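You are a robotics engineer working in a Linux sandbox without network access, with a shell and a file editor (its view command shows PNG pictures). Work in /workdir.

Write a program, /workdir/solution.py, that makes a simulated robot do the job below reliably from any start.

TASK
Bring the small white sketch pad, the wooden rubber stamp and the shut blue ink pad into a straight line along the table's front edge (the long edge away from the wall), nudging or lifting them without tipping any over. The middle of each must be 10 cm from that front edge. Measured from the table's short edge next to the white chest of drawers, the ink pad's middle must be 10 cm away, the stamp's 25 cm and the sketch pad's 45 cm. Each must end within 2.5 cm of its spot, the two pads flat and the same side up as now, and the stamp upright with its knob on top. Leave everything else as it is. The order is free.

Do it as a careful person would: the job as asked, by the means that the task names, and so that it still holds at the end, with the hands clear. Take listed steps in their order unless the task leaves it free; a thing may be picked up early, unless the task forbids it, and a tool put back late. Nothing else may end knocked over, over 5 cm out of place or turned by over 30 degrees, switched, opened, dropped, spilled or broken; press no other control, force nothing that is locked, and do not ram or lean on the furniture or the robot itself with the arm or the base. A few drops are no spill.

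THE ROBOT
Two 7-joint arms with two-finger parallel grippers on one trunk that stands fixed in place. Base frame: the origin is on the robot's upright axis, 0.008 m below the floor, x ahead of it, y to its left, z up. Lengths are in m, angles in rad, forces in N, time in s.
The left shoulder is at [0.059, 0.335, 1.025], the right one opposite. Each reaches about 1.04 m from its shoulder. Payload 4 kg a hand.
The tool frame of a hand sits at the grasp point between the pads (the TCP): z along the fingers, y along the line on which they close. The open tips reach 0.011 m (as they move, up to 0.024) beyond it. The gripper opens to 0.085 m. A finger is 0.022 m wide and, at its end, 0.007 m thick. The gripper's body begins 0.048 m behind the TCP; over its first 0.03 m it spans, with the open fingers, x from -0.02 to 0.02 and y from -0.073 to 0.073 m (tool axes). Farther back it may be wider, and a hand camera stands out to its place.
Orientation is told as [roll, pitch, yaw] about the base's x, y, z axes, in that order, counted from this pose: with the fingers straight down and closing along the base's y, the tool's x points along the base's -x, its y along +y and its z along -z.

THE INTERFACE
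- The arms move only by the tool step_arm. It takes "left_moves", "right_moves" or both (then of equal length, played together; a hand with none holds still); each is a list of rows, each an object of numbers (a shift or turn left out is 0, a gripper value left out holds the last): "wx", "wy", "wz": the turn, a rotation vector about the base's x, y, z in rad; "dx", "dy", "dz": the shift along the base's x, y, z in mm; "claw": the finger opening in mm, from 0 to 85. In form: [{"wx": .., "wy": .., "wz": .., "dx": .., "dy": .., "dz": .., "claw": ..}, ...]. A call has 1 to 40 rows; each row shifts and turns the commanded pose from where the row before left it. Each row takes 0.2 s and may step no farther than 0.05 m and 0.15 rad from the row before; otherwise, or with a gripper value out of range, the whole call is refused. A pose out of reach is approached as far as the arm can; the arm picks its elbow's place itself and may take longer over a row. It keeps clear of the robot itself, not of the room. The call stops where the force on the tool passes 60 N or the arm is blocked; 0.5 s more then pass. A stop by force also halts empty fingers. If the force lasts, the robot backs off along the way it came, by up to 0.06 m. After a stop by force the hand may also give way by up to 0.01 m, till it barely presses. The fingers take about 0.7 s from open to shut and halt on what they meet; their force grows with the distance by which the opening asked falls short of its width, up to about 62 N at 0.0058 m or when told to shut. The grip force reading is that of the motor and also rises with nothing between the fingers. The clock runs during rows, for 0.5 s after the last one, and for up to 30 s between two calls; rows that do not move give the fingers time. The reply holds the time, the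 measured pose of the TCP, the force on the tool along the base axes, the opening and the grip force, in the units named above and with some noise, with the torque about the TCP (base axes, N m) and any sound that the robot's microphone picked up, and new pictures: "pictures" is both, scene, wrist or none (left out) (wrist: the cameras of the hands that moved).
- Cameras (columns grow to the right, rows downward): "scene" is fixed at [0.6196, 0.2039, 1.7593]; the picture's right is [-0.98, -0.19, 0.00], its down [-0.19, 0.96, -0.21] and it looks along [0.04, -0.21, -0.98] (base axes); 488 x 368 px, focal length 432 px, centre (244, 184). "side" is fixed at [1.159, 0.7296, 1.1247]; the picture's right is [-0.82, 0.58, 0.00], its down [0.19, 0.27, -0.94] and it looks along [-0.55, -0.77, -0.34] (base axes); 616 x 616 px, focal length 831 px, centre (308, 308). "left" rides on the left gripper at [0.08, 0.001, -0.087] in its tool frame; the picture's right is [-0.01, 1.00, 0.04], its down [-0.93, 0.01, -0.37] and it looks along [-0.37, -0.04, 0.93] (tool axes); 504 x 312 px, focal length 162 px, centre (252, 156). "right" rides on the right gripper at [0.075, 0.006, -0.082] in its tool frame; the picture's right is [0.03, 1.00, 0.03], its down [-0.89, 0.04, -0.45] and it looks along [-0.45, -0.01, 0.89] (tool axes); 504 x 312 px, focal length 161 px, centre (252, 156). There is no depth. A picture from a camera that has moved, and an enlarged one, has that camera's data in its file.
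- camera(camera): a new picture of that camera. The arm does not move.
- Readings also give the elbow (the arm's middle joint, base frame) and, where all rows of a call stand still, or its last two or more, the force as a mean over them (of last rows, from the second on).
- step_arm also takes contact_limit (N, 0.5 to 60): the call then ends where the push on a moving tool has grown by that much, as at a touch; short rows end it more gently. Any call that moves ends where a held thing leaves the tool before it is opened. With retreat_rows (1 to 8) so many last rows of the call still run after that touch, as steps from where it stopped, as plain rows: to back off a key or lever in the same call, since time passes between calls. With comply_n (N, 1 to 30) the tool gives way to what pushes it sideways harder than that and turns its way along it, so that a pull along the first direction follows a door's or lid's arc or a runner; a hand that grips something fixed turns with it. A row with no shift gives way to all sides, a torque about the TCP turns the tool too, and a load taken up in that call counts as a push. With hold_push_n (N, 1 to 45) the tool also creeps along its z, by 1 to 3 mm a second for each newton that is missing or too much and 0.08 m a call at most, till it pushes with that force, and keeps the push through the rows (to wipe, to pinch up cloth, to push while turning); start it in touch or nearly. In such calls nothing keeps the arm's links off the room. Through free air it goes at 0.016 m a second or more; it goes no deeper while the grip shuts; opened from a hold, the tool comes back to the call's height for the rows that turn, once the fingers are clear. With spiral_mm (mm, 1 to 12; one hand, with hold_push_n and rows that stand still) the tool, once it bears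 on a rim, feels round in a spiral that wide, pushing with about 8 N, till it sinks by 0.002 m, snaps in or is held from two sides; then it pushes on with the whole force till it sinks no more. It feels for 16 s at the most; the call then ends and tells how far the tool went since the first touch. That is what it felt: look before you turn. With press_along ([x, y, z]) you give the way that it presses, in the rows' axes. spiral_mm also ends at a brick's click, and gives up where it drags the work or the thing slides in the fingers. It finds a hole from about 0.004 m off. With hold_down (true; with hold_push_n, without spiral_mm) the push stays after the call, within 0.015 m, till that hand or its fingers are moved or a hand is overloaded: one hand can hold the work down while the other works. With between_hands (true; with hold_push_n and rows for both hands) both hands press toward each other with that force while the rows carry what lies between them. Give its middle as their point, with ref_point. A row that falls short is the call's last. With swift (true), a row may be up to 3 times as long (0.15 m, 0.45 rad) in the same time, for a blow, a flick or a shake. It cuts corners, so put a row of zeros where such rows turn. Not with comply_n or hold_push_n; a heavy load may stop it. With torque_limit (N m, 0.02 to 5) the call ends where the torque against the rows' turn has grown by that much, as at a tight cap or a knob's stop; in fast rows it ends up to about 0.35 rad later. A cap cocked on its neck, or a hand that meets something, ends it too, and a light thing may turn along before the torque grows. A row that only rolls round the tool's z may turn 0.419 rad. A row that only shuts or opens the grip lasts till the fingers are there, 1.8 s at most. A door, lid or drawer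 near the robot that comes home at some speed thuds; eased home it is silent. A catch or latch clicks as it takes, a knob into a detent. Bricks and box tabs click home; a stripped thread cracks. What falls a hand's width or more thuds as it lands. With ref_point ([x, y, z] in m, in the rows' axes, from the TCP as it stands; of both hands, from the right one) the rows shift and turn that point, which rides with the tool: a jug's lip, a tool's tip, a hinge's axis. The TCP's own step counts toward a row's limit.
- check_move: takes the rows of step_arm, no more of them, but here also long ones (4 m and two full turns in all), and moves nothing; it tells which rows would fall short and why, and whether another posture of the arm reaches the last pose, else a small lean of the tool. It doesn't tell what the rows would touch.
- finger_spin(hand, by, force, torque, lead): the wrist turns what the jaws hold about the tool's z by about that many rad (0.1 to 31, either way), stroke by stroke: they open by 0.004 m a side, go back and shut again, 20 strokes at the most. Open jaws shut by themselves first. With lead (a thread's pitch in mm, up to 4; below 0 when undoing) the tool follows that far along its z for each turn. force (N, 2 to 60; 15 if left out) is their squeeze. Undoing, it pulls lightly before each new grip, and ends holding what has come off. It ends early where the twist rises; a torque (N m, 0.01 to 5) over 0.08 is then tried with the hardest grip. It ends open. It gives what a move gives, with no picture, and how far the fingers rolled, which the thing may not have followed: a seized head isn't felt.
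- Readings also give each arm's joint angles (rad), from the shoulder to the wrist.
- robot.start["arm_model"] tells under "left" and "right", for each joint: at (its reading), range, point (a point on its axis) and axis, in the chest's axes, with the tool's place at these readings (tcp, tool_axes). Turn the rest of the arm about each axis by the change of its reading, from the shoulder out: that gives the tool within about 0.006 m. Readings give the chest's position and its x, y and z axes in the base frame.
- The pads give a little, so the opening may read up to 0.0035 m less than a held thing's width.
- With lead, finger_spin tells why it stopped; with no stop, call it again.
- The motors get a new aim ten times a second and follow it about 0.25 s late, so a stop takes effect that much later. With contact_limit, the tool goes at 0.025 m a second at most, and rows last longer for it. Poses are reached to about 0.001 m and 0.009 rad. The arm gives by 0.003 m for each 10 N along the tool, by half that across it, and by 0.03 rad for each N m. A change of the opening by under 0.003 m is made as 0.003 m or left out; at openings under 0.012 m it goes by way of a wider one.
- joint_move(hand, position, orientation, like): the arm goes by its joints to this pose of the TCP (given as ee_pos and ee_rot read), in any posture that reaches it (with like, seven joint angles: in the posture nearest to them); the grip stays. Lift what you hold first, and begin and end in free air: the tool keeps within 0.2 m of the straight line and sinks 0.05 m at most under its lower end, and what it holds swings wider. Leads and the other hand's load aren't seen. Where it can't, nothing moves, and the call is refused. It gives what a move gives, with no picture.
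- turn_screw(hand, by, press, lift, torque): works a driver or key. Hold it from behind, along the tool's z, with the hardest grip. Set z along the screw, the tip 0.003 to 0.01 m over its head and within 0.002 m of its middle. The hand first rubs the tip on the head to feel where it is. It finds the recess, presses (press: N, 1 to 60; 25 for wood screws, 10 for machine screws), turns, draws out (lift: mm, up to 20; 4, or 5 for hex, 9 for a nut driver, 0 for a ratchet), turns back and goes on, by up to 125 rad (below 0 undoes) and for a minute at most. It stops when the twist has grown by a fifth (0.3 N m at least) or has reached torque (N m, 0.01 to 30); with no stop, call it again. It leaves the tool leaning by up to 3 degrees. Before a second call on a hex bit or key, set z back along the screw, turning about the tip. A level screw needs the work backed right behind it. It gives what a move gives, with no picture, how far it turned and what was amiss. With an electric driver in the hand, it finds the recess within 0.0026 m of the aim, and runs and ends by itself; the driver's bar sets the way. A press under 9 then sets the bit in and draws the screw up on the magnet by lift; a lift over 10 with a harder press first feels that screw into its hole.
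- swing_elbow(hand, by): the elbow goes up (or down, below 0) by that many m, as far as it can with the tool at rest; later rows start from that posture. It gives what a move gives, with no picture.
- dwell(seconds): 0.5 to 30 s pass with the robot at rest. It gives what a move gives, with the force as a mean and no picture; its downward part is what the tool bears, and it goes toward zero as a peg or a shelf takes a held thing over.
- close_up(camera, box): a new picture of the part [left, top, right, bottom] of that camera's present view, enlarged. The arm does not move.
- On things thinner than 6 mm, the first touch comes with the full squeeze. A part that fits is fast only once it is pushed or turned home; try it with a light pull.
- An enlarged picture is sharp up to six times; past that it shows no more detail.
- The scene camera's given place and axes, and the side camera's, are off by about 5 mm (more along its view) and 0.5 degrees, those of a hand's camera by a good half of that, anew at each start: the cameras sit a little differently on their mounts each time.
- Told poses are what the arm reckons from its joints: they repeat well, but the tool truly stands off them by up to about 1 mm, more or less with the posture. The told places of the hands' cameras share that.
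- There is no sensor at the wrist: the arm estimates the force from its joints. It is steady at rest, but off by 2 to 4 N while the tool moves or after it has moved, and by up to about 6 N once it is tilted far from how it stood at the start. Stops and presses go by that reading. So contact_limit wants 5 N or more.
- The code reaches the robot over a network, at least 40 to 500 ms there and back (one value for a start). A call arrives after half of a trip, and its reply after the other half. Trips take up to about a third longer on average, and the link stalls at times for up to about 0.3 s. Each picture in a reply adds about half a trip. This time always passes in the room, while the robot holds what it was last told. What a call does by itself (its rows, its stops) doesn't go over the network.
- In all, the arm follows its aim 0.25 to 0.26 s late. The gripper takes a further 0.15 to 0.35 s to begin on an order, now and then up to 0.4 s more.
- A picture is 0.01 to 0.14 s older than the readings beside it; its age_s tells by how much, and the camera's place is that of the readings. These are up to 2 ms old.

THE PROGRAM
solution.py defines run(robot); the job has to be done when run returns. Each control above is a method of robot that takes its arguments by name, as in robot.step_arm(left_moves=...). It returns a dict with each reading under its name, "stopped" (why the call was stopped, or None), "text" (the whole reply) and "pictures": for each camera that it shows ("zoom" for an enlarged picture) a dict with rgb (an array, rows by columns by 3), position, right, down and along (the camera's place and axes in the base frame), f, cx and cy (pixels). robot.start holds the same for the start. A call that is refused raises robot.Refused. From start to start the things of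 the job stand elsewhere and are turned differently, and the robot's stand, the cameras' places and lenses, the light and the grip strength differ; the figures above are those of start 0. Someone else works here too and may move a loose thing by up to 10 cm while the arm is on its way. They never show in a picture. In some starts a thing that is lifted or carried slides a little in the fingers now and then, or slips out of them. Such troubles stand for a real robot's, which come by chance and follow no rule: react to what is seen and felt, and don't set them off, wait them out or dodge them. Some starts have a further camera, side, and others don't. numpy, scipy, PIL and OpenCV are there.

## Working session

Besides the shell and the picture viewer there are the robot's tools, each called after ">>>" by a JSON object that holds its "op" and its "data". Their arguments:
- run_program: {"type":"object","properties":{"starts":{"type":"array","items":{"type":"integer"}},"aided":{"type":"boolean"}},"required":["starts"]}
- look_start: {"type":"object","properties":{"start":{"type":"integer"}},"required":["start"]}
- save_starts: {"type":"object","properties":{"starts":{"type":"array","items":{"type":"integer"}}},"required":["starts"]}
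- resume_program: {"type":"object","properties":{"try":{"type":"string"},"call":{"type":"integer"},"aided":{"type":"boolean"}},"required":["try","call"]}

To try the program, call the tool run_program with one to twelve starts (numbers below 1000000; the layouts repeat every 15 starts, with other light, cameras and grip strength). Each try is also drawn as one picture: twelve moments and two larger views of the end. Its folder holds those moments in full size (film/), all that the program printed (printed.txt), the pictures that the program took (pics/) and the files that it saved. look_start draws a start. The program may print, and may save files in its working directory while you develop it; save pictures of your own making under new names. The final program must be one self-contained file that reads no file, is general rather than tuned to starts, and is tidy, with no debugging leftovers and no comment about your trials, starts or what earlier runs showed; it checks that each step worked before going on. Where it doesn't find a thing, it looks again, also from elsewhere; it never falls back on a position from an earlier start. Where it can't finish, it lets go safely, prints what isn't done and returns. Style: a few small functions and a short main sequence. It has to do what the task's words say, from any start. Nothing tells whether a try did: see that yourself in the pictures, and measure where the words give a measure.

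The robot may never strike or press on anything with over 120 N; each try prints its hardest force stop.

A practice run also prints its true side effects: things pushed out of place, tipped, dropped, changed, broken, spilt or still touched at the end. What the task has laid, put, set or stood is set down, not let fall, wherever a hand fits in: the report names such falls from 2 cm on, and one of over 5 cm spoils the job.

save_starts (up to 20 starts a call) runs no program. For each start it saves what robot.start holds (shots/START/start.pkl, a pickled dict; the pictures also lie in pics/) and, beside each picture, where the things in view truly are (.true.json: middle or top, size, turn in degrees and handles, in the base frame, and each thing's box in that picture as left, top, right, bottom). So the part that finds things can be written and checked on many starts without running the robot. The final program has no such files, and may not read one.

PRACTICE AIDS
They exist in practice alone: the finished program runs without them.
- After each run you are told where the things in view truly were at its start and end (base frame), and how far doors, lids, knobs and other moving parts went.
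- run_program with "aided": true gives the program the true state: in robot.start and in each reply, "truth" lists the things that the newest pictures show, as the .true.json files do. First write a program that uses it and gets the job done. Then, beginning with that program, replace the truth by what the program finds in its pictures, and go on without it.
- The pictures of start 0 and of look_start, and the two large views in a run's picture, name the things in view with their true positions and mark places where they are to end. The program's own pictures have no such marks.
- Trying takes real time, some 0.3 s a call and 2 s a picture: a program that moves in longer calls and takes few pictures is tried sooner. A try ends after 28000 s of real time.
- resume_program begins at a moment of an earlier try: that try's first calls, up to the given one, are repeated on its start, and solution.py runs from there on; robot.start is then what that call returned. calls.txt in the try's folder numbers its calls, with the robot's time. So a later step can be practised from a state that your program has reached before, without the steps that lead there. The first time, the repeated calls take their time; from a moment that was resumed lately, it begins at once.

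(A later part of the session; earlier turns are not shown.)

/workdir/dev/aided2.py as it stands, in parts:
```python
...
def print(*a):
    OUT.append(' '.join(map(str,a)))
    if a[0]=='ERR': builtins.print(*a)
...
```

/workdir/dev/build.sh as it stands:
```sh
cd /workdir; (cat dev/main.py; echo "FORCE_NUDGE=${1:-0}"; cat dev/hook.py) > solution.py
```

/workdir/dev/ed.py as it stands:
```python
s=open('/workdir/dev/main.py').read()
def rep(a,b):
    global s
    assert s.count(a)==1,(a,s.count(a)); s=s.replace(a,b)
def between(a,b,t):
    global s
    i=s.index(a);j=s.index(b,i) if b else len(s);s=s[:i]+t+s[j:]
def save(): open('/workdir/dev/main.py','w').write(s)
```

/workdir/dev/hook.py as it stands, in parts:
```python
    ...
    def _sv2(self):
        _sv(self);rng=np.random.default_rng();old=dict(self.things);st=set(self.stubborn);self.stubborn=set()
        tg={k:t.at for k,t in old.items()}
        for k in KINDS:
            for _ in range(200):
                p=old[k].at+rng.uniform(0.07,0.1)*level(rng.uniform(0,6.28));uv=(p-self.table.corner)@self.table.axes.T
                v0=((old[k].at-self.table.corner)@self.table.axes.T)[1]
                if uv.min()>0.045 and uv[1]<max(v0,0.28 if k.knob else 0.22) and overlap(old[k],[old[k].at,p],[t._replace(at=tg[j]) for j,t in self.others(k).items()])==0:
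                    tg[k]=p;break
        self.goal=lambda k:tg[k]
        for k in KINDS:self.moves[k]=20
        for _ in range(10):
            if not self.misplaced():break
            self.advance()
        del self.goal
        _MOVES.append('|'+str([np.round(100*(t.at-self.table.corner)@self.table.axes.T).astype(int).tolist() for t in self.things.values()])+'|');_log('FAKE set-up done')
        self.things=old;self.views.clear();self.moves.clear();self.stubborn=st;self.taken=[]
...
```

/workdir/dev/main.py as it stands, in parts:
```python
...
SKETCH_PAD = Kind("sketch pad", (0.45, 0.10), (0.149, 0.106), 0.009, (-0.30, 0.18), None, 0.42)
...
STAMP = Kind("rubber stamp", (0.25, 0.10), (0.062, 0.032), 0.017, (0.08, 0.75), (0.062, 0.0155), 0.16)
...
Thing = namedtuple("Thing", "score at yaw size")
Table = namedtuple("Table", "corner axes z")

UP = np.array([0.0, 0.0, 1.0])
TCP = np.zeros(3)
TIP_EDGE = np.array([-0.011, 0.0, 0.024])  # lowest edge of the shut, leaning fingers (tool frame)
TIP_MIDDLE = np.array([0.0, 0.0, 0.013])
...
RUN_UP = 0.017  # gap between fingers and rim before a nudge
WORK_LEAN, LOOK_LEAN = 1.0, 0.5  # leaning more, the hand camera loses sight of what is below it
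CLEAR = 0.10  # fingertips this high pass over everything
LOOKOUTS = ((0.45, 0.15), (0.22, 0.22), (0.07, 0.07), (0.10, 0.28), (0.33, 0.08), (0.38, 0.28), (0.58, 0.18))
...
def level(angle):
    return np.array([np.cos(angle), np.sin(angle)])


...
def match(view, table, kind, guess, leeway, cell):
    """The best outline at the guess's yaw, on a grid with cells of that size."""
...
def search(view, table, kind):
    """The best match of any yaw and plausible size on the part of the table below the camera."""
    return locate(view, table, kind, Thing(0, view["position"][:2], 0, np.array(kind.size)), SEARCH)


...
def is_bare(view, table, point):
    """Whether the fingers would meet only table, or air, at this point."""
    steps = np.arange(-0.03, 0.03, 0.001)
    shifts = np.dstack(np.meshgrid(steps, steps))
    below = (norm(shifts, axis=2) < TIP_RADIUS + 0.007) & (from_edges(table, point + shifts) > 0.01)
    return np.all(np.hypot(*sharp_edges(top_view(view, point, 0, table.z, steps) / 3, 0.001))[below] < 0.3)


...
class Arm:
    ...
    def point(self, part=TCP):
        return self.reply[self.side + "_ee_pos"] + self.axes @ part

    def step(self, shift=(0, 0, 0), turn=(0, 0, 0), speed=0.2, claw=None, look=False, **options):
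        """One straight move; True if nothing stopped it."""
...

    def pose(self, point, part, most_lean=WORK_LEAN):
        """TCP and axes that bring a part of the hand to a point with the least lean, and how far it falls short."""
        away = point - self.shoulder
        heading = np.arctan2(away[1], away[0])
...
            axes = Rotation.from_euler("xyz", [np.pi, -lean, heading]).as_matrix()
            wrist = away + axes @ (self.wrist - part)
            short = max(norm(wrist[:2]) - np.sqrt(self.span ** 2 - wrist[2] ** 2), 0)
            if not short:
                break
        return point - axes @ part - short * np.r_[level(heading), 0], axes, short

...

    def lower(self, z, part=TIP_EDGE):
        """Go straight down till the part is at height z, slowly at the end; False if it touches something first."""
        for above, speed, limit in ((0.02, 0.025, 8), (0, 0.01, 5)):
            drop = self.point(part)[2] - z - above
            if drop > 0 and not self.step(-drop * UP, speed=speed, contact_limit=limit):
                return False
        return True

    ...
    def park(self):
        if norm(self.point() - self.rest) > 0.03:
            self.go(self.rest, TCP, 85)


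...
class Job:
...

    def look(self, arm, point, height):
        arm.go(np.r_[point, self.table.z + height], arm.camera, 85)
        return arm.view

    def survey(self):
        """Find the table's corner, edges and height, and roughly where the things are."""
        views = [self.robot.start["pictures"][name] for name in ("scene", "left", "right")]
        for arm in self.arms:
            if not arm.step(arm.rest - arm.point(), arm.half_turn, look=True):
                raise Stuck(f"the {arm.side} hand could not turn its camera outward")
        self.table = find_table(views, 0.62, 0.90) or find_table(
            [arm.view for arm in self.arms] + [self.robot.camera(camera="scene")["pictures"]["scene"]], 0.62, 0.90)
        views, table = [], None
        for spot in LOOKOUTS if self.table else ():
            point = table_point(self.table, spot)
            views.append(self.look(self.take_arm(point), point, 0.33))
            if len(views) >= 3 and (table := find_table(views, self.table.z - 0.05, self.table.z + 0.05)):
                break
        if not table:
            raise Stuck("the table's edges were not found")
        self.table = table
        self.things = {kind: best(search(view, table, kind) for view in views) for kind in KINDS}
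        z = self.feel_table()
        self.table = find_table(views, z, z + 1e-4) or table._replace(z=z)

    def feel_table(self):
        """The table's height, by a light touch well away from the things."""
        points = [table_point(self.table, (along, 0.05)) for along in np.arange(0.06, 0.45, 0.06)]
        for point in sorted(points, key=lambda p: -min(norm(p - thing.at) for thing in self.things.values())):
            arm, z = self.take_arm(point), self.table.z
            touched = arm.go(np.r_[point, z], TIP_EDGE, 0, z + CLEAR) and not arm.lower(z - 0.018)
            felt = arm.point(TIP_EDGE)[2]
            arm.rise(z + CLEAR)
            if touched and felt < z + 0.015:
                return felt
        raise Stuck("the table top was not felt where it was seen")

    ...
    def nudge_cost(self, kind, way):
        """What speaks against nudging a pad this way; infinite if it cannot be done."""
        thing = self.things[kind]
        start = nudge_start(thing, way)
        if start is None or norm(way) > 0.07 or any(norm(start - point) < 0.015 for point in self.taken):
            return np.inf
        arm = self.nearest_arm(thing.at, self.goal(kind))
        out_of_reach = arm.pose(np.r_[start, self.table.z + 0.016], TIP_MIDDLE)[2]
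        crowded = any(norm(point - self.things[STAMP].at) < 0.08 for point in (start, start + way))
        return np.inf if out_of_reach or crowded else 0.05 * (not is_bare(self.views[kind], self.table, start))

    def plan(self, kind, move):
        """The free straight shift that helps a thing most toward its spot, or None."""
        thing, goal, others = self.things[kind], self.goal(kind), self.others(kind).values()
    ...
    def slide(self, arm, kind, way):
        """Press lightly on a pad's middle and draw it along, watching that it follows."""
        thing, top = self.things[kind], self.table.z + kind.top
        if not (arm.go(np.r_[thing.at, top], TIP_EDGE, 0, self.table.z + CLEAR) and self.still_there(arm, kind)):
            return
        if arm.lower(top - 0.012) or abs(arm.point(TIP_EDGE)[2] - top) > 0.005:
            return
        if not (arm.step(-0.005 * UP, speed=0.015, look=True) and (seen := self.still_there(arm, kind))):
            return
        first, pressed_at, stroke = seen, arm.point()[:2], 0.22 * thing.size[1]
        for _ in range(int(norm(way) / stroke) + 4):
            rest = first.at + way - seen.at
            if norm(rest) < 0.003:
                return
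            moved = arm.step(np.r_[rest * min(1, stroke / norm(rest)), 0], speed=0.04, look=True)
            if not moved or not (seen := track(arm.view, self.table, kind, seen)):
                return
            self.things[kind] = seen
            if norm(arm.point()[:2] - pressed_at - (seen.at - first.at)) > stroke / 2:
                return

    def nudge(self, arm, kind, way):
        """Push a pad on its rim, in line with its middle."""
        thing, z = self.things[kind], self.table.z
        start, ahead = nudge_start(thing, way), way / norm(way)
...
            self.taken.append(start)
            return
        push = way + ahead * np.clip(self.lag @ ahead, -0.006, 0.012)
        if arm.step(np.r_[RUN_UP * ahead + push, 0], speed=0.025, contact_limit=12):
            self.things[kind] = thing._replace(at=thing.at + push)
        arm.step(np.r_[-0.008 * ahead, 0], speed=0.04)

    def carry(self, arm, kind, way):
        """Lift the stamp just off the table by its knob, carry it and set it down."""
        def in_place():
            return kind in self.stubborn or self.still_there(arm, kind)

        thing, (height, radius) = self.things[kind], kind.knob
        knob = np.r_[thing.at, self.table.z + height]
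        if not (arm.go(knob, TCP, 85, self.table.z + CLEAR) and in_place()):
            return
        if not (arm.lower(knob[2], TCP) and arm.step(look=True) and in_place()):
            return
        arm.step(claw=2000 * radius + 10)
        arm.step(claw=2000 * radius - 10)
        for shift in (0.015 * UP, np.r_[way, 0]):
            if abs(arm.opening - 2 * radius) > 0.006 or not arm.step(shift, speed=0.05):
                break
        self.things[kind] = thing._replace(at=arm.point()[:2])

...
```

>>> {"op": "run_program", "data": {"starts": [60,61,62,63,64,65,66,68,71,72,73,74]}}

```text
start 60: the program ran to its end; ended at 418 s after 145 calls; force stops 0; side effects: none; picture: runs/011_start60/film.png
truly, at the start (base frame, m): sketch pad middle [0.936, 0.199, 0.775], turned -108.0 degrees; table front strip top [1.038, 0.369, 0.771], turned -133.0 degrees; rubber stamp middle [0.788, -0.074, 0.81], turned -163.0 degrees; ink pad middle [0.655, -0.205, 0.778], turned -103.0 degrees; ink pad lid middle [0.655, -0.205, 0.786], turned to -0.0 degrees (shut 0.0, open 178.0); graphite pencil middle [0.89, -0.185, 0.774], turned -49.0 degrees
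truly, at the end (base frame, m): sketch pad middle [0.813, 0.161, 0.775], turned -99.0 degrees; rubber stamp middle [0.672, 0.01, 0.81], turned -163.0 degrees; ink pad middle [0.569, -0.1, 0.778], turned -92.0 degrees; ink pad lid middle [0.569, -0.1, 0.786], turned to -0.0 degrees (shut 0.0, open 178.0)
truly, parts that move: ink pad lid turns from 0 (shut) to 178 (open) degrees: -0 at the start, -0 to -0 on the way, -0 at the end; notebook cover turns from 0 (shut) to 182 (open) degrees: 181.6 at the start, 181.6 to 181.6 on the way, 181.6 at the end
sl:skex1 nu:skex4 sl:inkx1 nu:inkx2 |[[50, 9], [4, 15], [26, 24]]|x1 sl:skex1 nu:skex3 sl:inkx1 nu:inkx2 ca:rubx1

start 61: the program ran to its end; ended at 356 s after 138 calls; force stops 0; side effects: none; picture: runs/011_start61/film.png
truly, at the start (base frame, m): sketch pad middle [0.806, 0.15, 0.755], turned -108.0 degrees; table front strip top [0.973, 0.392, 0.75], turned -133.0 degrees; rubber stamp middle [0.688, -0.014, 0.789], turned -163.0 degrees; ink pad middle [0.559, -0.16, 0.757], turned -103.0 degrees; ink pad lid middle [0.559, -0.16, 0.764], turned to -0.0 degrees (shut 0.0, open 178.0); graphite pencil middle [0.826, -0.152, 0.754], turned -49.0 degrees; ruler middle [0.825, -0.308, 0.752], turned -16.0 degrees
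truly, at the end (base frame, m): sketch pad middle [0.752, 0.187, 0.755], turned -88.0 degrees; rubber stamp middle [0.62, 0.043, 0.789], turned -163.0 degrees; ink pad middle [0.512, -0.07, 0.757], turned -97.0 degrees; ink pad lid middle [0.512, -0.07, 0.764], turned to -0.0 degrees (shut 0.0, open 178.0)
truly, parts that move: ink pad lid turns from 0 (shut) to 178 (open) degrees: -0 at the start, -0 to -0 on the way, -0 at the end
sl:skex3 sl:inkx1 nu:inkx2 ca:rubx1 |[[54, 20], [14, 14], [29, 9]]|x1 sl:skex1 sl:inkx1 nu:inkx2 ca:rubx1

start 62: the program ran to its end; ended at 339 s after 118 calls; force stops 0; side effects: none; picture: runs/011_start62/film.png
truly, at the start (base frame, m): sketch pad middle [0.794, 0.092, 0.776], turned -112.0 degrees; table front strip top [0.996, 0.36, 0.772], turned -137.0 degrees; rubber stamp middle [0.683, -0.1, 0.811], turned -167.0 degrees; ink pad middle [0.572, -0.176, 0.778], turned -107.0 degrees; ink pad lid middle [0.572, -0.176, 0.786], turned to -0.0 degrees (shut 0.0, open 178.0); graphite pencil middle [0.806, -0.18, 0.775], turned -53.0 degrees; ruler middle [0.782, -0.333, 0.773], turned -66.0 degrees
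truly, at the end (base frame, m): sketch pad middle [0.755, 0.165, 0.776], turned -114.0 degrees; rubber stamp middle [0.607, 0.029, 0.811], turned -168.0 degrees; ink pad middle [0.495, -0.07, 0.778], turned -106.0 degrees; ink pad lid middle [0.495, -0.07, 0.786], turned to -0.0 degrees (shut 0.0, open 178.0); ruler middle [0.782, -0.333, 0.773], turned -66.0 degrees
truly, parts that move: ink pad lid turns from 0 (shut) to 178 (open) degrees: -0 at the start, -0 to -0 on the way, -0 at the end
sl:skex1 nu:skex2 sl:inkx1 ca:rubx1 |[[41, 10], [8, 15], [28, 20]]|x1 sl:skex1 nu:skex2 sl:inkx1 ca:rubx1

start 63: the program ran to its end; ended at 285 s after 100 calls; force stops 0; side effects: none; picture: runs/011_start63/film.png
truly, at the start (base frame, m): sketch pad middle [0.919, 0.134, 0.757], turned -112.0 degrees; table front strip top [1.052, 0.318, 0.753], turned -137.0 degrees; rubber stamp middle [0.761, -0.044, 0.792], turned -167.0 degrees; ink pad middle [0.626, -0.167, 0.759], turned -107.0 degrees; ink pad lid middle [0.626, -0.167, 0.768], turned to -0.0 degrees (shut 0.0, open 178.0); graphite pencil middle [0.863, -0.224, 0.756], turned -53.0 degrees
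truly, at the end (base frame, m): sketch pad middle [0.809, 0.125, 0.757], turned -109.0 degrees; table front strip top [1.052, 0.318, 0.753], turned -137.0 degrees; rubber stamp middle [0.662, -0.013, 0.792], turned -167.0 degrees; ink pad middle [0.552, -0.116, 0.759], turned -107.0 degrees; ink pad lid middle [0.552, -0.116, 0.768], turned to -0.0 degrees (shut 0.0, open 178.0)
truly, parts that move: ink pad lid turns from 0 (shut) to 178 (open) degrees: -0 at the start, -0 to -0 on the way, -0 at the end
sl:skex2 sl:inkx1 ca:rubx1 |[[50, 9], [11, 9], [28, 11]]|x1 sl:skex1 sl:inkx1 ca:rubx1

start 64: the program ran to its end; ended at 364 s after 137 calls; force stops 0; side effects: none; picture: runs/011_start64/film.png
truly, at the start (base frame, m): sketch pad middle [0.72, 0.131, 0.751], turned -108.0 degrees; table front strip top [0.939, 0.407, 0.747], turned -133.0 degrees; rubber stamp middle [0.635, -0.039, 0.786], turned -163.0 degrees; ink pad middle [0.531, -0.156, 0.753], turned -103.0 degrees; ink pad lid middle [0.531, -0.156, 0.761], turned to -0.0 degrees (shut 0.0, open 178.0); ruler middle [0.744, -0.28, 0.748], turned -73.0 degrees; graphite pencil middle [0.795, -0.138, 0.75], turned -49.0 degrees
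truly, at the end (base frame, m): sketch pad middle [0.72, 0.202, 0.751], turned -107.0 degrees; rubber stamp middle [0.587, 0.054, 0.786], turned -162.0 degrees; ink pad middle [0.481, -0.054, 0.753], turned -102.0 degrees; ink pad lid middle [0.481, -0.054, 0.761], turned to -0.0 degrees (shut 0.0, open 178.0); ruler middle [0.744, -0.28, 0.748], turned -73.0 degrees
truly, parts that move: ink pad lid turns from 0 (shut) to 178 (open) degrees: -0 at the start, -0 to -0 on the way, -0 at the end
sl:skex1 nu:skex2 sl:inkx1 ca:rubx1 |[[33, 13], [7, 13], [15, 23]]|x1 sl:skex1 nu:skex5 sl:inkx1 ca:rubx1

start 65: the program ran to its end; ended at 358 s after 144 calls; force stops 0; side effects: none; picture: runs/011_start65/film.png
truly, at the start (base frame, m): sketch pad middle [0.77, 0.156, 0.766], turned -107.0 degrees; table front strip top [0.957, 0.423, 0.762], turned -132.0 degrees; rubber stamp middle [0.714, 0.012, 0.801], turned -162.0 degrees; ink pad middle [0.547, -0.156, 0.769], turned -102.0 degrees; ink pad lid middle [0.547, -0.156, 0.777], turned to -0.0 degrees (shut 0.0, open 178.0); graphite pencil middle [0.813, -0.131, 0.765], turned -48.0 degrees; ruler middle [0.822, -0.328, 0.763], turned -72.0 degrees
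truly, at the end (base frame, m): sketch pad middle [0.73, 0.207, 0.766], turned -110.0 degrees; rubber stamp middle [0.595, 0.063, 0.801], turned -161.0 degrees; ink pad middle [0.492, -0.05, 0.769], turned -102.0 degrees; ink pad lid middle [0.492, -0.05, 0.777], turned to -0.0 degrees (shut 0.0, open 178.0)
truly, parts that move: ink pad lid turns from 0 (shut) to 178 (open) degrees: -0 at the start, -0 to -0 on the way, -0 at the end
sl:skex1 nu:skex4 sl:inkx1 ca:rubx1 |[[51, 11], [7, 13], [39, 21]]|x1 sl:skex1 nu:skex2 sl:inkx1 ca:rubx2

start 66: the program ran to its end; ended at 251 s after 91 calls; force stops 0; side effects: none; picture: runs/011_start66/film.png
truly, at the start (base frame, m): sketch pad middle [0.885, 0.316, 0.77], turned -103.0 degrees; table front strip top [0.96, 0.503, 0.766], turned -128.0 degrees; rubber stamp middle [0.747, 0.048, 0.806], turned -158.0 degrees; ink pad middle [0.647, -0.054, 0.772], turned -98.0 degrees; ink pad lid middle [0.647, -0.054, 0.78], turned to -0.0 degrees (shut 0.0, open 178.0); graphite pencil middle [0.854, -0.061, 0.769], turned -44.0 degrees
truly, at the end (base frame, m): sketch pad middle [0.755, 0.278, 0.77], turned -100.0 degrees; table front strip top [0.96, 0.503, 0.766], turned -128.0 degrees; rubber stamp middle [0.631, 0.122, 0.806], turned -155.0 degrees; ink pad middle [0.534, 0.005, 0.772], turned -98.0 degrees; ink pad lid middle [0.534, 0.005, 0.78], turned to -0.0 degrees (shut 0.0, open 178.0)
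truly, parts that move: ink pad lid turns from 0 (shut) to 178 (open) degrees: -0 at the start, -0 to -0 on the way, -0 at the end
sl:skex1 sl:inkx1 ca:rubx1 |[[48, 12], [11, 15], [34, 27]]|x1 sl:skex1 sl:inkx1 ca:rubx1

start 68: the program ran to its end; ended at 233 s after 93 calls; force stops 0; side effects: none; picture: runs/011_start68/film.png
truly, at the start (base frame, m): sketch pad middle [0.825, 0.05, 0.749], turned -115.0 degrees; table front strip top [1.022, 0.273, 0.745], turned -140.0 degrees; rubber stamp middle [0.719, -0.07, 0.784], turned -170.0 degrees; ink pad middle [0.6, -0.194, 0.752], turned -110.0 degrees; ink pad lid middle [0.6, -0.194, 0.76], turned to -0.0 degrees (shut 0.0, open 178.0); graphite pencil middle [0.807, -0.247, 0.748], turned -56.0 degrees; ruler middle [0.783, -0.434, 0.746], turned -23.0 degrees
truly, at the end (base frame, m): sketch pad middle [0.777, 0.1, 0.749], turned -115.0 degrees; rubber stamp middle [0.622, -0.028, 0.784], turned -169.0 degrees; ink pad middle [0.504, -0.124, 0.752], turned -110.0 degrees; ink pad lid middle [0.504, -0.124, 0.76], turned to -0.0 degrees (shut 0.0, open 178.0)
truly, parts that move: ink pad lid turns from 0 (shut) to 178 (open) degrees: -0 at the start, -0 to -0 on the way, -0 at the end
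sl:skex1 sl:inkx1 ca:rubx1 |[[49, 11], [18, 17], [24, 27]]|x1 sl:skex1 sl:inkx1 ca:rubx1

start 71: the program ran to its end; ended at 343 s after 128 calls; force stops 0; side effects: none; picture: runs/011_start71/film.png
truly, at the start (base frame, m): sketch pad middle [0.788, 0.07, 0.773], turned -109.0 degrees; table front strip top [1.008, 0.36, 0.768], turned -134.0 degrees; rubber stamp middle [0.715, -0.045, 0.808], turned -164.0 degrees; ink pad middle [0.634, -0.158, 0.775], turned -104.0 degrees; ink pad lid middle [0.634, -0.158, 0.784], turned to -0.0 degrees (shut 0.0, open 178.0); ruler middle [0.759, -0.375, 0.77], turned -41.0 degrees; graphite pencil middle [0.845, -0.19, 0.772], turned -50.0 degrees
truly, at the end (base frame, m): sketch pad middle [0.775, 0.154, 0.773], turned -112.0 degrees; rubber stamp middle [0.634, 0.012, 0.808], turned -168.0 degrees; ink pad middle [0.529, -0.096, 0.775], turned -104.0 degrees; ink pad lid middle [0.529, -0.096, 0.784], turned to -0.0 degrees (shut 0.0, open 178.0); ruler middle [0.759, -0.375, 0.77], turned -41.0 degrees
truly, parts that move: ink pad lid turns from 0 (shut) to 178 (open) degrees: -0 at the start, -0 to -0 on the way, -0 at the end
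sl:skex1 nu:skex2 sl:inkx1 ca:rubx1 |[[47, 22], [6, 15], [17, 18]]|x1 sl:skex1 nu:skex3 sl:inkx1 ca:rubx1

start 72: the program ran to its end; ended at 382 s after 139 calls; force stops 0; side effects: none; picture: runs/011_start72/film.png
truly, at the start (base frame, m): sketch pad middle [0.799, 0.067, 0.746], turned -109.0 degrees; table front strip top [1.022, 0.335, 0.742], turned -134.0 degrees; rubber stamp middle [0.747, -0.091, 0.78], turned -164.0 degrees; ink pad middle [0.621, -0.2, 0.748], turned -104.0 degrees; ink pad lid middle [0.621, -0.2, 0.756], turned to -0.0 degrees (shut 0.0, open 178.0); graphite pencil middle [0.86, -0.205, 0.745], turned -50.0 degrees; ruler middle [0.826, -0.365, 0.743], turned -52.0 degrees
truly, at the end (base frame, m): sketch pad middle [0.786, 0.142, 0.746], turned -85.0 degrees; rubber stamp middle [0.656, -0.005, 0.78], turned -164.0 degrees; ink pad middle [0.55, -0.112, 0.748], turned -104.0 degrees; ink pad lid middle [0.55, -0.112, 0.756], turned to -0.0 degrees (shut 0.0, open 178.0)
truly, parts that move: ink pad lid turns from 0 (shut) to 178 (open) degrees: -0 at the start, -0 to -0 on the way, -0 at the end
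sl:skex1 nu:skex2 sl:inkx1 ca:rubx1 |[[34, 9], [10, 12], [24, 15]]|x1 sl:skex1 nu:skex6 sl:inkx1 ca:rubx1

start 73: the program ran to its end; ended at 242 s after 86 calls; force stops 0; side effects: none; picture: runs/011_start73/film.png
truly, at the start (base frame, m): sketch pad middle [0.83, 0.097, 0.763], turned -108.0 degrees; table front strip top [0.995, 0.389, 0.758], turned -133.0 degrees; rubber stamp middle [0.728, -0.035, 0.797], turned -163.0 degrees; ink pad middle [0.653, -0.122, 0.765], turned -103.0 degrees; ink pad lid middle [0.653, -0.122, 0.773], turned to -0.0 degrees (shut 0.0, open 178.0); ruler middle [0.798, -0.307, 0.76], turned -20.0 degrees; graphite pencil middle [0.845, -0.154, 0.762], turned -49.0 degrees
truly, at the end (base frame, m): sketch pad middle [0.776, 0.186, 0.763], turned -117.0 degrees; table front strip top [0.995, 0.389, 0.758], turned -133.0 degrees; rubber stamp middle [0.64, 0.04, 0.797], turned -163.0 degrees; ink pad middle [0.532, -0.068, 0.765], turned -103.0 degrees; ink pad lid middle [0.532, -0.068, 0.773], turned to -0.0 degrees (shut 0.0, open 178.0)
truly, parts that move: ink pad lid turns from 0 (shut) to 178 (open) degrees: -0 at the start, -0 to -0 on the way, -0 at the end
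sl:skex1 ca:rubx1 |[[47, 11], [14, 23], [23, 14]]|x1 sl:skex1 ca:rubx1 sl:inkx1

start 74: the program ran to its end; ended at 248 s after 96 calls; force stops 0; side effects: none; picture: runs/011_start74/film.png
truly, at the start (base frame, m): sketch pad middle [0.948, 0.146, 0.745], turned -115.0 degrees; table front strip top [1.04, 0.286, 0.74], turned -140.0 degrees; rubber stamp middle [0.831, -0.031, 0.779], turned -170.0 degrees; ink pad middle [0.62, -0.191, 0.747], turned -110.0 degrees; ink pad lid middle [0.62, -0.191, 0.754], turned to -0.0 degrees (shut 0.0, open 178.0); graphite pencil middle [0.827, -0.226, 0.744], turned -56.0 degrees; ruler middle [0.778, -0.423, 0.742], turned -34.0 degrees
truly, at the end (base frame, m): sketch pad middle [0.809, 0.122, 0.745], turned -101.0 degrees; table front strip top [1.04, 0.286, 0.74], turned -140.0 degrees; rubber stamp middle [0.653, -0.01, 0.779], turned -170.0 degrees; ink pad middle [0.535, -0.105, 0.747], turned -110.0 degrees; ink pad lid middle [0.535, -0.105, 0.755], turned to -0.0 degrees (shut 0.0, open 178.0)
truly, parts that move: ink pad lid turns from 0 (shut) to 178 (open) degrees: -0 at the start, -0 to -0 on the way, -0 at the end; notebook cover turns from 0 (shut) to 182 (open) degrees: 181.6 at the start, 181.6 to 181.6 on the way, 181.6 at the end
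sl:skex1 sl:inkx1 ca:rubx1 |[[55, 9], [14, 13], [29, 17]]|x1 sl:skex1 sl:inkx1 ca:rubx1
```

```bash
cd /workdir && python3 - <<'EOF'
import glob,re,numpy as np,collections
S=collections.defaultdict(list);F=[];stops=collections.Counter()
for d in sorted(glob.glob('runs/00[6-9]_*')+glob.glob('runs/01*')):
    L=open(d+'/out.txt').read().split('\n');n=0
    for i,l in enumerate(L):
        m=re.match(r'\s+(search|track) (\w+ \w+) (None|sc ([\d.]+))',l)
        if m:
            n+=1
            if n>9:S[m[1],m[2]].append((float(m[4] or 0),d[5:]))
        m=re.search(r'F \[(.*?)\] w [\d.-]+ (.*)',l)
        if m:
            F.append((np.linalg.norm(eval(m[1])).round(1),d[5:]))
            if m[2].strip(): stops[re.sub(r'row \d+ \(\w+','',m[2])[:70]]+=1
for k,v in S.items(): print(k,len(v),'median',np.median([a for a,_ in v]),sorted(v)[:14])
print(sorted(F)[-5:]);print(stops)
EOF
grep -E "NUDGE|SLIDE|CARRY|search|FAKE|track" runs/011_start65/out.txt | tail -16 | cut -c1-70; echo; awk '/SLIDE sketch/{f=1} f{print} /SLIDE ink/{if(f)exit}' runs/011_start61/out.txt | cut -c1-130
```

```text
('search', 'sketch pad') 448 median 0.74 [(0.27, '010_start59'), (0.41, '010_start45'), (0.52, '010_start51'), (0.6, '011_start73'), (0.64, '011_start64'), (0.65, '010_start59'), (0.66, '011_start68'), (0.67, '009_start40'), (0.67, '009_start41'), (0.68, '010_start59'), (0.68, '011_start65'), (0.7, '009_start35'), (0.7, '009_start40'), (0.7, '010_start59')]
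('track', 'sketch pad') 471 median 0.37 [(0.0, '007_start15'), (0.0, '007_start28'), (0.0, '007_start28'), (0.0, '007_start28'), (0.0, '007_start28'), (0.0, '007_start28'), (0.0, '007_start28'), (0.0, '007_start28'), (0.0, '007_start28'), (0.0, '007_start28'), (0.0, '007_start28'), (0.0, '007_start28'), (0.0, '007_start29'), (0.0, '007_start29')]
('search', 'ink pad') 205 median 0.66 [(0.49, '009_start43'), (0.49, '009_start43'), (0.51, '009_start43'), (0.54, '009_start35'), (0.54, '010_start49'), (0.56, '006_start4'), (0.56, '010_start57'), (0.57, '010_start49'), (0.57, '011_start65'), (0.58, '010_start47'), (0.58, '010_start49'), (0.58, '010_start57'), (0.58, '011_start64'), (0.58, '011_start65')]
('track', 'ink pad') 375 median 0.4 [(0.0, '010_start45'), (0.0, '010_start47'), (0.0, '010_start51'), (0.0, '010_start53'), (0.0, '010_start57'), (0.0, '010_start59'), (0.26, '010_start46'), (0.28, '006_start12'), (0.28, '010_start49'), (0.3, '006_start12'), (0.3, '011_start66'), (0.3, '011_start66'), (0.3, '011_start74'), (0.3, '011_start74')]
('search', 'rubber stamp') 141 median 0.34 [(0.14, '011_start71'), (0.14, '011_start73'), (0.16, '011_start68'), (0.19, '010_start47'), (0.2, '011_start65'), (0.22, '011_start74'), (0.23, '011_start61'), (0.24, '009_start43'), (0.25, '011_start64'), (0.26, '007_start20'), (0.26, '010_start47'), (0.26, '010_start59'), (0.26, '011_start62'), (0.26, '011_start71')]
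('track', 'rubber stamp') 126 median 0.36 [(0.0, '010_start47'), (0.0, '010_start57'), (0.0, '010_start59'), (0.28, '009_start38'), (0.29, '009_start43'), (0.29, '010_start46'), (0.29, '011_start65'), (0.29, '011_start71'), (0.3, '009_start43'), (0.3, '010_start47'), (0.3, '011_start65'), (0.3, '011_start68'), (0.31, '009_start32'), (0.31, '009_start38')]
[(np.float64(10.9), '011_start71'), (np.float64(11.1), '006_start0'), (np.float64(11.2), '006_start12'), (np.float64(11.2), '009_start40'), (np.float64(12.0), '006_start12')]
Counter({'stopped in  hand): the force on the tool changed by as much as was ask': 187})
   track ink pad sc 0.33 at [ 0.496 -0.071] yaw 77 size [123.  80.]
   track ink pad sc 0.33 at [ 0.495 -0.054] yaw 77 size [123.  80.]
   track ink pad sc 0.32 at [ 0.497 -0.048] yaw 78 size [123.  80.]
   search ink pad sc 0.64 at [ 0.496 -0.048] yaw 78 size [122.  80.]
   search rubber stamp sc 0.20 at [0.779 0.099] yaw 19 size [72. 34.]
   search rubber stamp sc 0.31 at [0.774 0.097] yaw 18 size [64. 32.]
CARRY rubber stamp [-0.143 -0.046]
   track rubber stamp sc 0.41 at [0.774 0.097] yaw 18 size [64. 32.]
   track rubber stamp sc 0.37 at [0.773 0.097] yaw 17 size [64. 32.]
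   search rubber stamp sc 0.31 at [0.632 0.051] yaw 19 size [64. 30.]
CARRY rubber stamp [-0.036  0.011]
   track rubber stamp sc 0.38 at [0.631 0.05 ] yaw 20 size [64. 30.]
   track rubber stamp sc 0.29 at [0.631 0.05 ] yaw 22 size [64. 30.]
   search rubber stamp sc 0.32 at [0.596 0.063] yaw 18 size [64. 30.]
   search ink pad sc 0.64 at [ 0.495 -0.048] yaw 78 size [122.  80.]
   search sketch pad sc 0.74 at [0.731 0.207] yaw -20 size [155. 110.]

SLIDE sketch pad [0.085 0.038]
   t=53.4 l [ 51 -11 -41] tip [0.8058 0.152  0.8517] lean 0.30 F [-0.9, -0.7, 2.2] w 0.0 
   track sketch pad sc 0.63 at [0.805 0.153] yaw -18 size [150. 107.]
   t=57.7 l [  0   0 -84] tip [0.806  0.1523 0.7652] lean 0.30 F [-2.0, 0.4, 2.0] w 0.0 
   t=59.9 l [  0   0 -18] tip [0.8057 0.1521 0.7592] lean 0.30 F [1.1, 2.0, 2.2] w 0.0 stopped in row 7 (left hand): the force on 
   t=61.4 l [ 0  0 -5] tip [0.8061 0.152  0.7592] lean 0.31 F [-1.2, 1.9, 7.8] w 0.0 
   track sketch pad sc 0.47 at [0.805 0.154] yaw -18 size [150. 107.]
   t=63.3 l [22 10  0] tip [0.8269 0.1606 0.759 ] lean 0.31 F [-3.4, -0.4, 7.7] w 0.0 
   track sketch pad sc 0.48 at [0.826 0.162] yaw -18 size [150. 107.]
   t=65.3 l [21 10  0] tip [0.8487 0.1712 0.7593] lean 0.31 F [-3.8, -1.3, 7.3] w 0.0 
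   track sketch pad sc 0.47 at [0.847 0.172] yaw -12 size [150. 107.]
   t=67.3 l [21 10  0] tip [0.8689 0.1822 0.7594] lean 0.31 F [-3.9, 1.4, 6.3] w 0.0 
   track sketch pad sc 0.48 at [0.867 0.184] yaw -12 size [150. 107.]
   t=68.4 l [22  8  0] tip [0.87   0.1822 0.7594] lean 0.31 F [-4.2, 0.9, 6.6] w 0.0 
   track sketch pad sc 0.47 at [0.867 0.184] yaw -12 size [150. 107.]
   t=69.6 l [22  8  0] tip [0.8712 0.1821 0.7591] lean 0.31 F [-3.1, 0.9, 7.3] w 0.0 
   track sketch pad sc 0.48 at [0.869 0.184] yaw -12 size [150. 107.]
   t=70.8 l [21  8  0] tip [0.8729 0.1826 0.7593] lean 0.32 F [-2.2, -0.8, 5.4] w 0.0 
   track sketch pad sc 0.49 at [0.87  0.184] yaw -12 size [150. 107.]
   t=71.9 l [20  8  0] tip [0.875  0.1841 0.7593] lean 0.32 F [-2.3, -0.7, 6.8] w 0.0 
   track sketch pad sc 0.49 at [0.872 0.186] yaw -12 size [150. 107.]
   t=74.5 l [ 0  0 91] tip [0.8735 0.187  0.799 ] lean 0.33 F [-1.3, 1.3, 2.1] w 0.0 
   t=76.4 l [-51   7  93] tip [0.8215 0.1937 0.8922] lean 0.30 F [-0.9, 1.3, 2.2] w 0.0851 
   search sketch pad sc 0.73 at [0.873 0.186] yaw -12 size [150. 107.]
SLIDE sketch pad [0.018 0.006]
   t=79.7 l [ 49  -8 -42] tip [0.8721 0.1853 0.8502] lean 0.38 F [0.0, 1.5, 1.2] w 0.0 
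   track sketch pad sc 0.57 at [0.873 0.186] yaw -12 size [150. 107.]
   t=84.1 l [  0   0 -83] tip [0.872  0.1858 0.7662] lean 0.38 F [-0.5, 0.7, 1.8] w 0.0 
   t=86.5 l [  0   0 -19] tip [0.8727 0.1855 0.7593] lean 0.38 F [-0.5, 0.2, 1.1] w 0.0 stopped in row 8 (left hand): the force on
   t=88.0 l [ 0  0 -5] tip [0.8729 0.1854 0.7592] lean 0.38 F [0.0, -0.6, 5.8] w 0.0 
   track sketch pad sc 0.53 at [0.873 0.186] yaw -12 size [150. 107.]
   t=89.9 l [18  6  0] tip [0.8909 0.1901 0.7592] lean 0.38 F [-3.9, -0.1, 7.1] w 0.0 
   track sketch pad sc 0.50 at [0.891 0.19 ] yaw -13 size [150. 107.]
   t=95.7 l [ 0  0 91] tip [0.8881 0.1898 0.8475] lean 0.39 F [-1.0, 1.7, 2.6] w 0.0 
   t=97.4 l [-41   6  42] tip [0.8478 0.1969 0.8878] lean 0.33 F [-0.9, 2.7, 1.3] w 0.0851 
   search sketch pad sc 0.75 at [0.886 0.213] yaw -6 size [150. 107.]
SLIDE sketch pad [ 0.005 -0.022]
   t=100.8 l [ 37  16 -37] tip [0.8858 0.2131 0.8506] lean 0.40 F [0.0, 0.2, 2.9] w 0.0 
   track sketch pad sc 0.57 at [0.886 0.214] yaw -6 size [150. 107.]
   t=105.2 l [  0   0 -83] tip [0.8862 0.2128 0.7667] lean 0.40 F [-1.5, 1.4, 2.0] w 0.0 
   t=107.5 l [  0   0 -19] tip [0.8863 0.2135 0.7594] lean 0.40 F [0.2, 1.2, 2.8] w 0.0 stopped in row 8 (left hand): the force on
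   t=109.0 l [ 0  0 -5] tip [0.8866 0.2136 0.7594] lean 0.40 F [-2.0, 1.4, 7.8] w 0.0 
   track sketch pad sc 0.48 at [0.885 0.214] yaw -6 size [150. 107.]
   t=111.0 l [  5 -22   0] tip [0.8916 0.1935 0.7591] lean 0.40 F [-0.1, 2.3, 7.1] w 0.0 
   track sketch pad sc 0.52 at [0.891 0.196] yaw 3 size [150. 107.]
   t=112.5 l [-1 -4  0] tip [0.8909 0.1876 0.7591] lean 0.41 F [-1.7, 1.7, 5.7] w 0.0 
   track sketch pad sc 0.50 at [0.89 0.19] yaw 1 size [150. 107.]
   t=114.5 l [ 0  0 91] tip [0.8895 0.1877 0.8458] lean 0.40 F [0.9, 2.8, 1.3] w 0.0 
   t=116.0 l [-44   8  44] tip [0.8441 0.1956 0.89  ] lean 0.34 F [-0.5, -0.4, 1.2] w 0.0851 
   search sketch pad sc 0.73 at [0.891 0.189] yaw 1 size [150. 107.]
   t=120.8 l [-407  140  139] tip [0.4358 0.3361 1.0279] lean 0.30 F [-0.8, 0.3, 1.4] w 0.0851 
   t=123.2 r [  70  158 -139] tip [ 0.506 -0.178  0.889] lean 0.30 F [1.5, 0.7, 1.0] w 0.0851 
   search ink pad sc 0.59 at [ 0.562 -0.161] yaw 77 size [117.  70.]
SLIDE ink pad [0.009 0.092]
```

```bash
cd /workdir/dev && python3 - <<'EOF'
from ed import *
rep("WORK_LEAN, LOOK_LEAN = 1.0, 0.5  # leaning more, the hand camera loses sight of what is below it\n","")
between("    def pose(self","    def lower(self",'''    def pose(self, point, part, way=(0, 0), most_lean=1.0):
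        """The pose that brings a part of the hand to a point, leaning just enough to go on that way from there."""
        away = point - self.shoulder
        heading, farther = np.arctan2(away[1], away[0]), max(norm(away[:2] + way) - norm(away[:2]), 0)
        for lean in np.linspace(0.3, most_lean, 36):
            axes = Rotation.from_euler("xyz", [np.pi, -lean, heading]).as_matrix()
            wrist = away + axes @ (self.wrist - part)
            short = norm(wrist[:2]) - np.sqrt(self.span ** 2 - wrist[2] ** 2)
            if short + farther < 0:
                break
        return Pose(point - axes @ part - max(short, 0) * np.r_[level(heading), 0], axes, short < 0)

    def go(self, pose, claw=85):
        """Move through free air and take a picture; True if the hand got there."""
        turn = Rotation.from_matrix(pose.axes @ self.axes.T).as_rotvec()
        return self.step(pose.tcp - self.point(), turn, claw=claw, look=True) and norm(pose.tcp - self.point()) < 0.006

''')
rep("self.go(self.rest, TCP, 85)","self.go(self.pose(self.rest, TCP))")
rep('Table = namedtuple("Table", "corner axes z")','Table = namedtuple("Table", "corner axes z")\nPose = namedtuple("Pose", "tcp axes in_reach")')
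between("    def look(self, arm","    def survey",'''    def look(self, arm, point, height):
        """A picture from above the point, or from as near as the camera gets while it still sees below itself."""
        arm.go(arm.pose(np.r_[point, self.table.z + height], arm.camera, most_lean=0.5))
        return arm.view

    def hover(self, arm, pose, claw):
        """Stand straight above a pose, with the fingertips clear of everything."""
        return arm.go(pose._replace(tcp=np.r_[pose.tcp[:2], self.table.z + CLEAR - pose.axes[2] @ TIP_EDGE]), claw)

''')
rep("arm.go(np.r_[point, z], TIP_EDGE, 0, z + CLEAR)","self.hover(arm, arm.pose(np.r_[point, z], TIP_EDGE), 0)")
rep("arm.go(np.r_[thing.at, top], TIP_EDGE, 0, self.table.z + CLEAR)","self.hover(arm, arm.pose(np.r_[thing.at, top], TIP_EDGE, way), 0)")
rep("""        out_of_reach = arm.pose(np.r_[start, self.table.z + 0.016], TIP_MIDDLE)[2]
        crowded = any(norm(point - self.things[STAMP].at) < 0.08 for point in (start, start + way))
        return np.inf if out_of_reach or crowded else 0.05 * (not is_bare(self.views[kind], self.table, start))
""","""        crowded = any(norm(point - self.things[STAMP].at) < 0.08 for point in (start, start + way))
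        if crowded or not arm.pose(np.r_[start, self.table.z + 0.016], TIP_MIDDLE).in_reach:
            return np.inf
        return 0 if is_bare(self.views[kind], self.table, start) else 0.05
""")
rep("""        if not (arm.go(np.r_[start, z + 0.016], TIP_MIDDLE, 0, z + CLEAR) and arm.lower(z + 0.002)):
""","""        pose = arm.pose(np.r_[start, z + 0.016], TIP_MIDDLE, RUN_UP * ahead + way)
        if not (self.hover(arm, pose, 0) and arm.lower(z + 0.002)):
""")
rep("arm.go(knob, TCP, 85, self.table.z + CLEAR)","self.hover(arm, arm.pose(knob, TCP, way), 85)")
save()
EOF
python3 - <<'EOF'
s=open('hook.py').read()
s=s.replace("p=old[k].at+rng.uniform(0.07,0.1)*level(rng.uniform(0,6.28));","p=old[k].at+rng.uniform(0.08,0.1)*level(rng.uniform(0.3,0.8) if k==SKETCH_PAD and old[k].at[0]>0.88 and _<150 else rng.uniform(0,6.28));")
s=s.replace("uv[1]<max(v0,","uv[1]<max(v0+0.01,")
open('hook.py','w').write(s)
EOF
cd .. && sh dev/build.sh 5 && python3 -c "import solution" && awk 'length>120' dev/main.py; python3 -m pyflakes dev/main.py 2>&1 | head
```

```text
python3.13: No module named pyflakes
```

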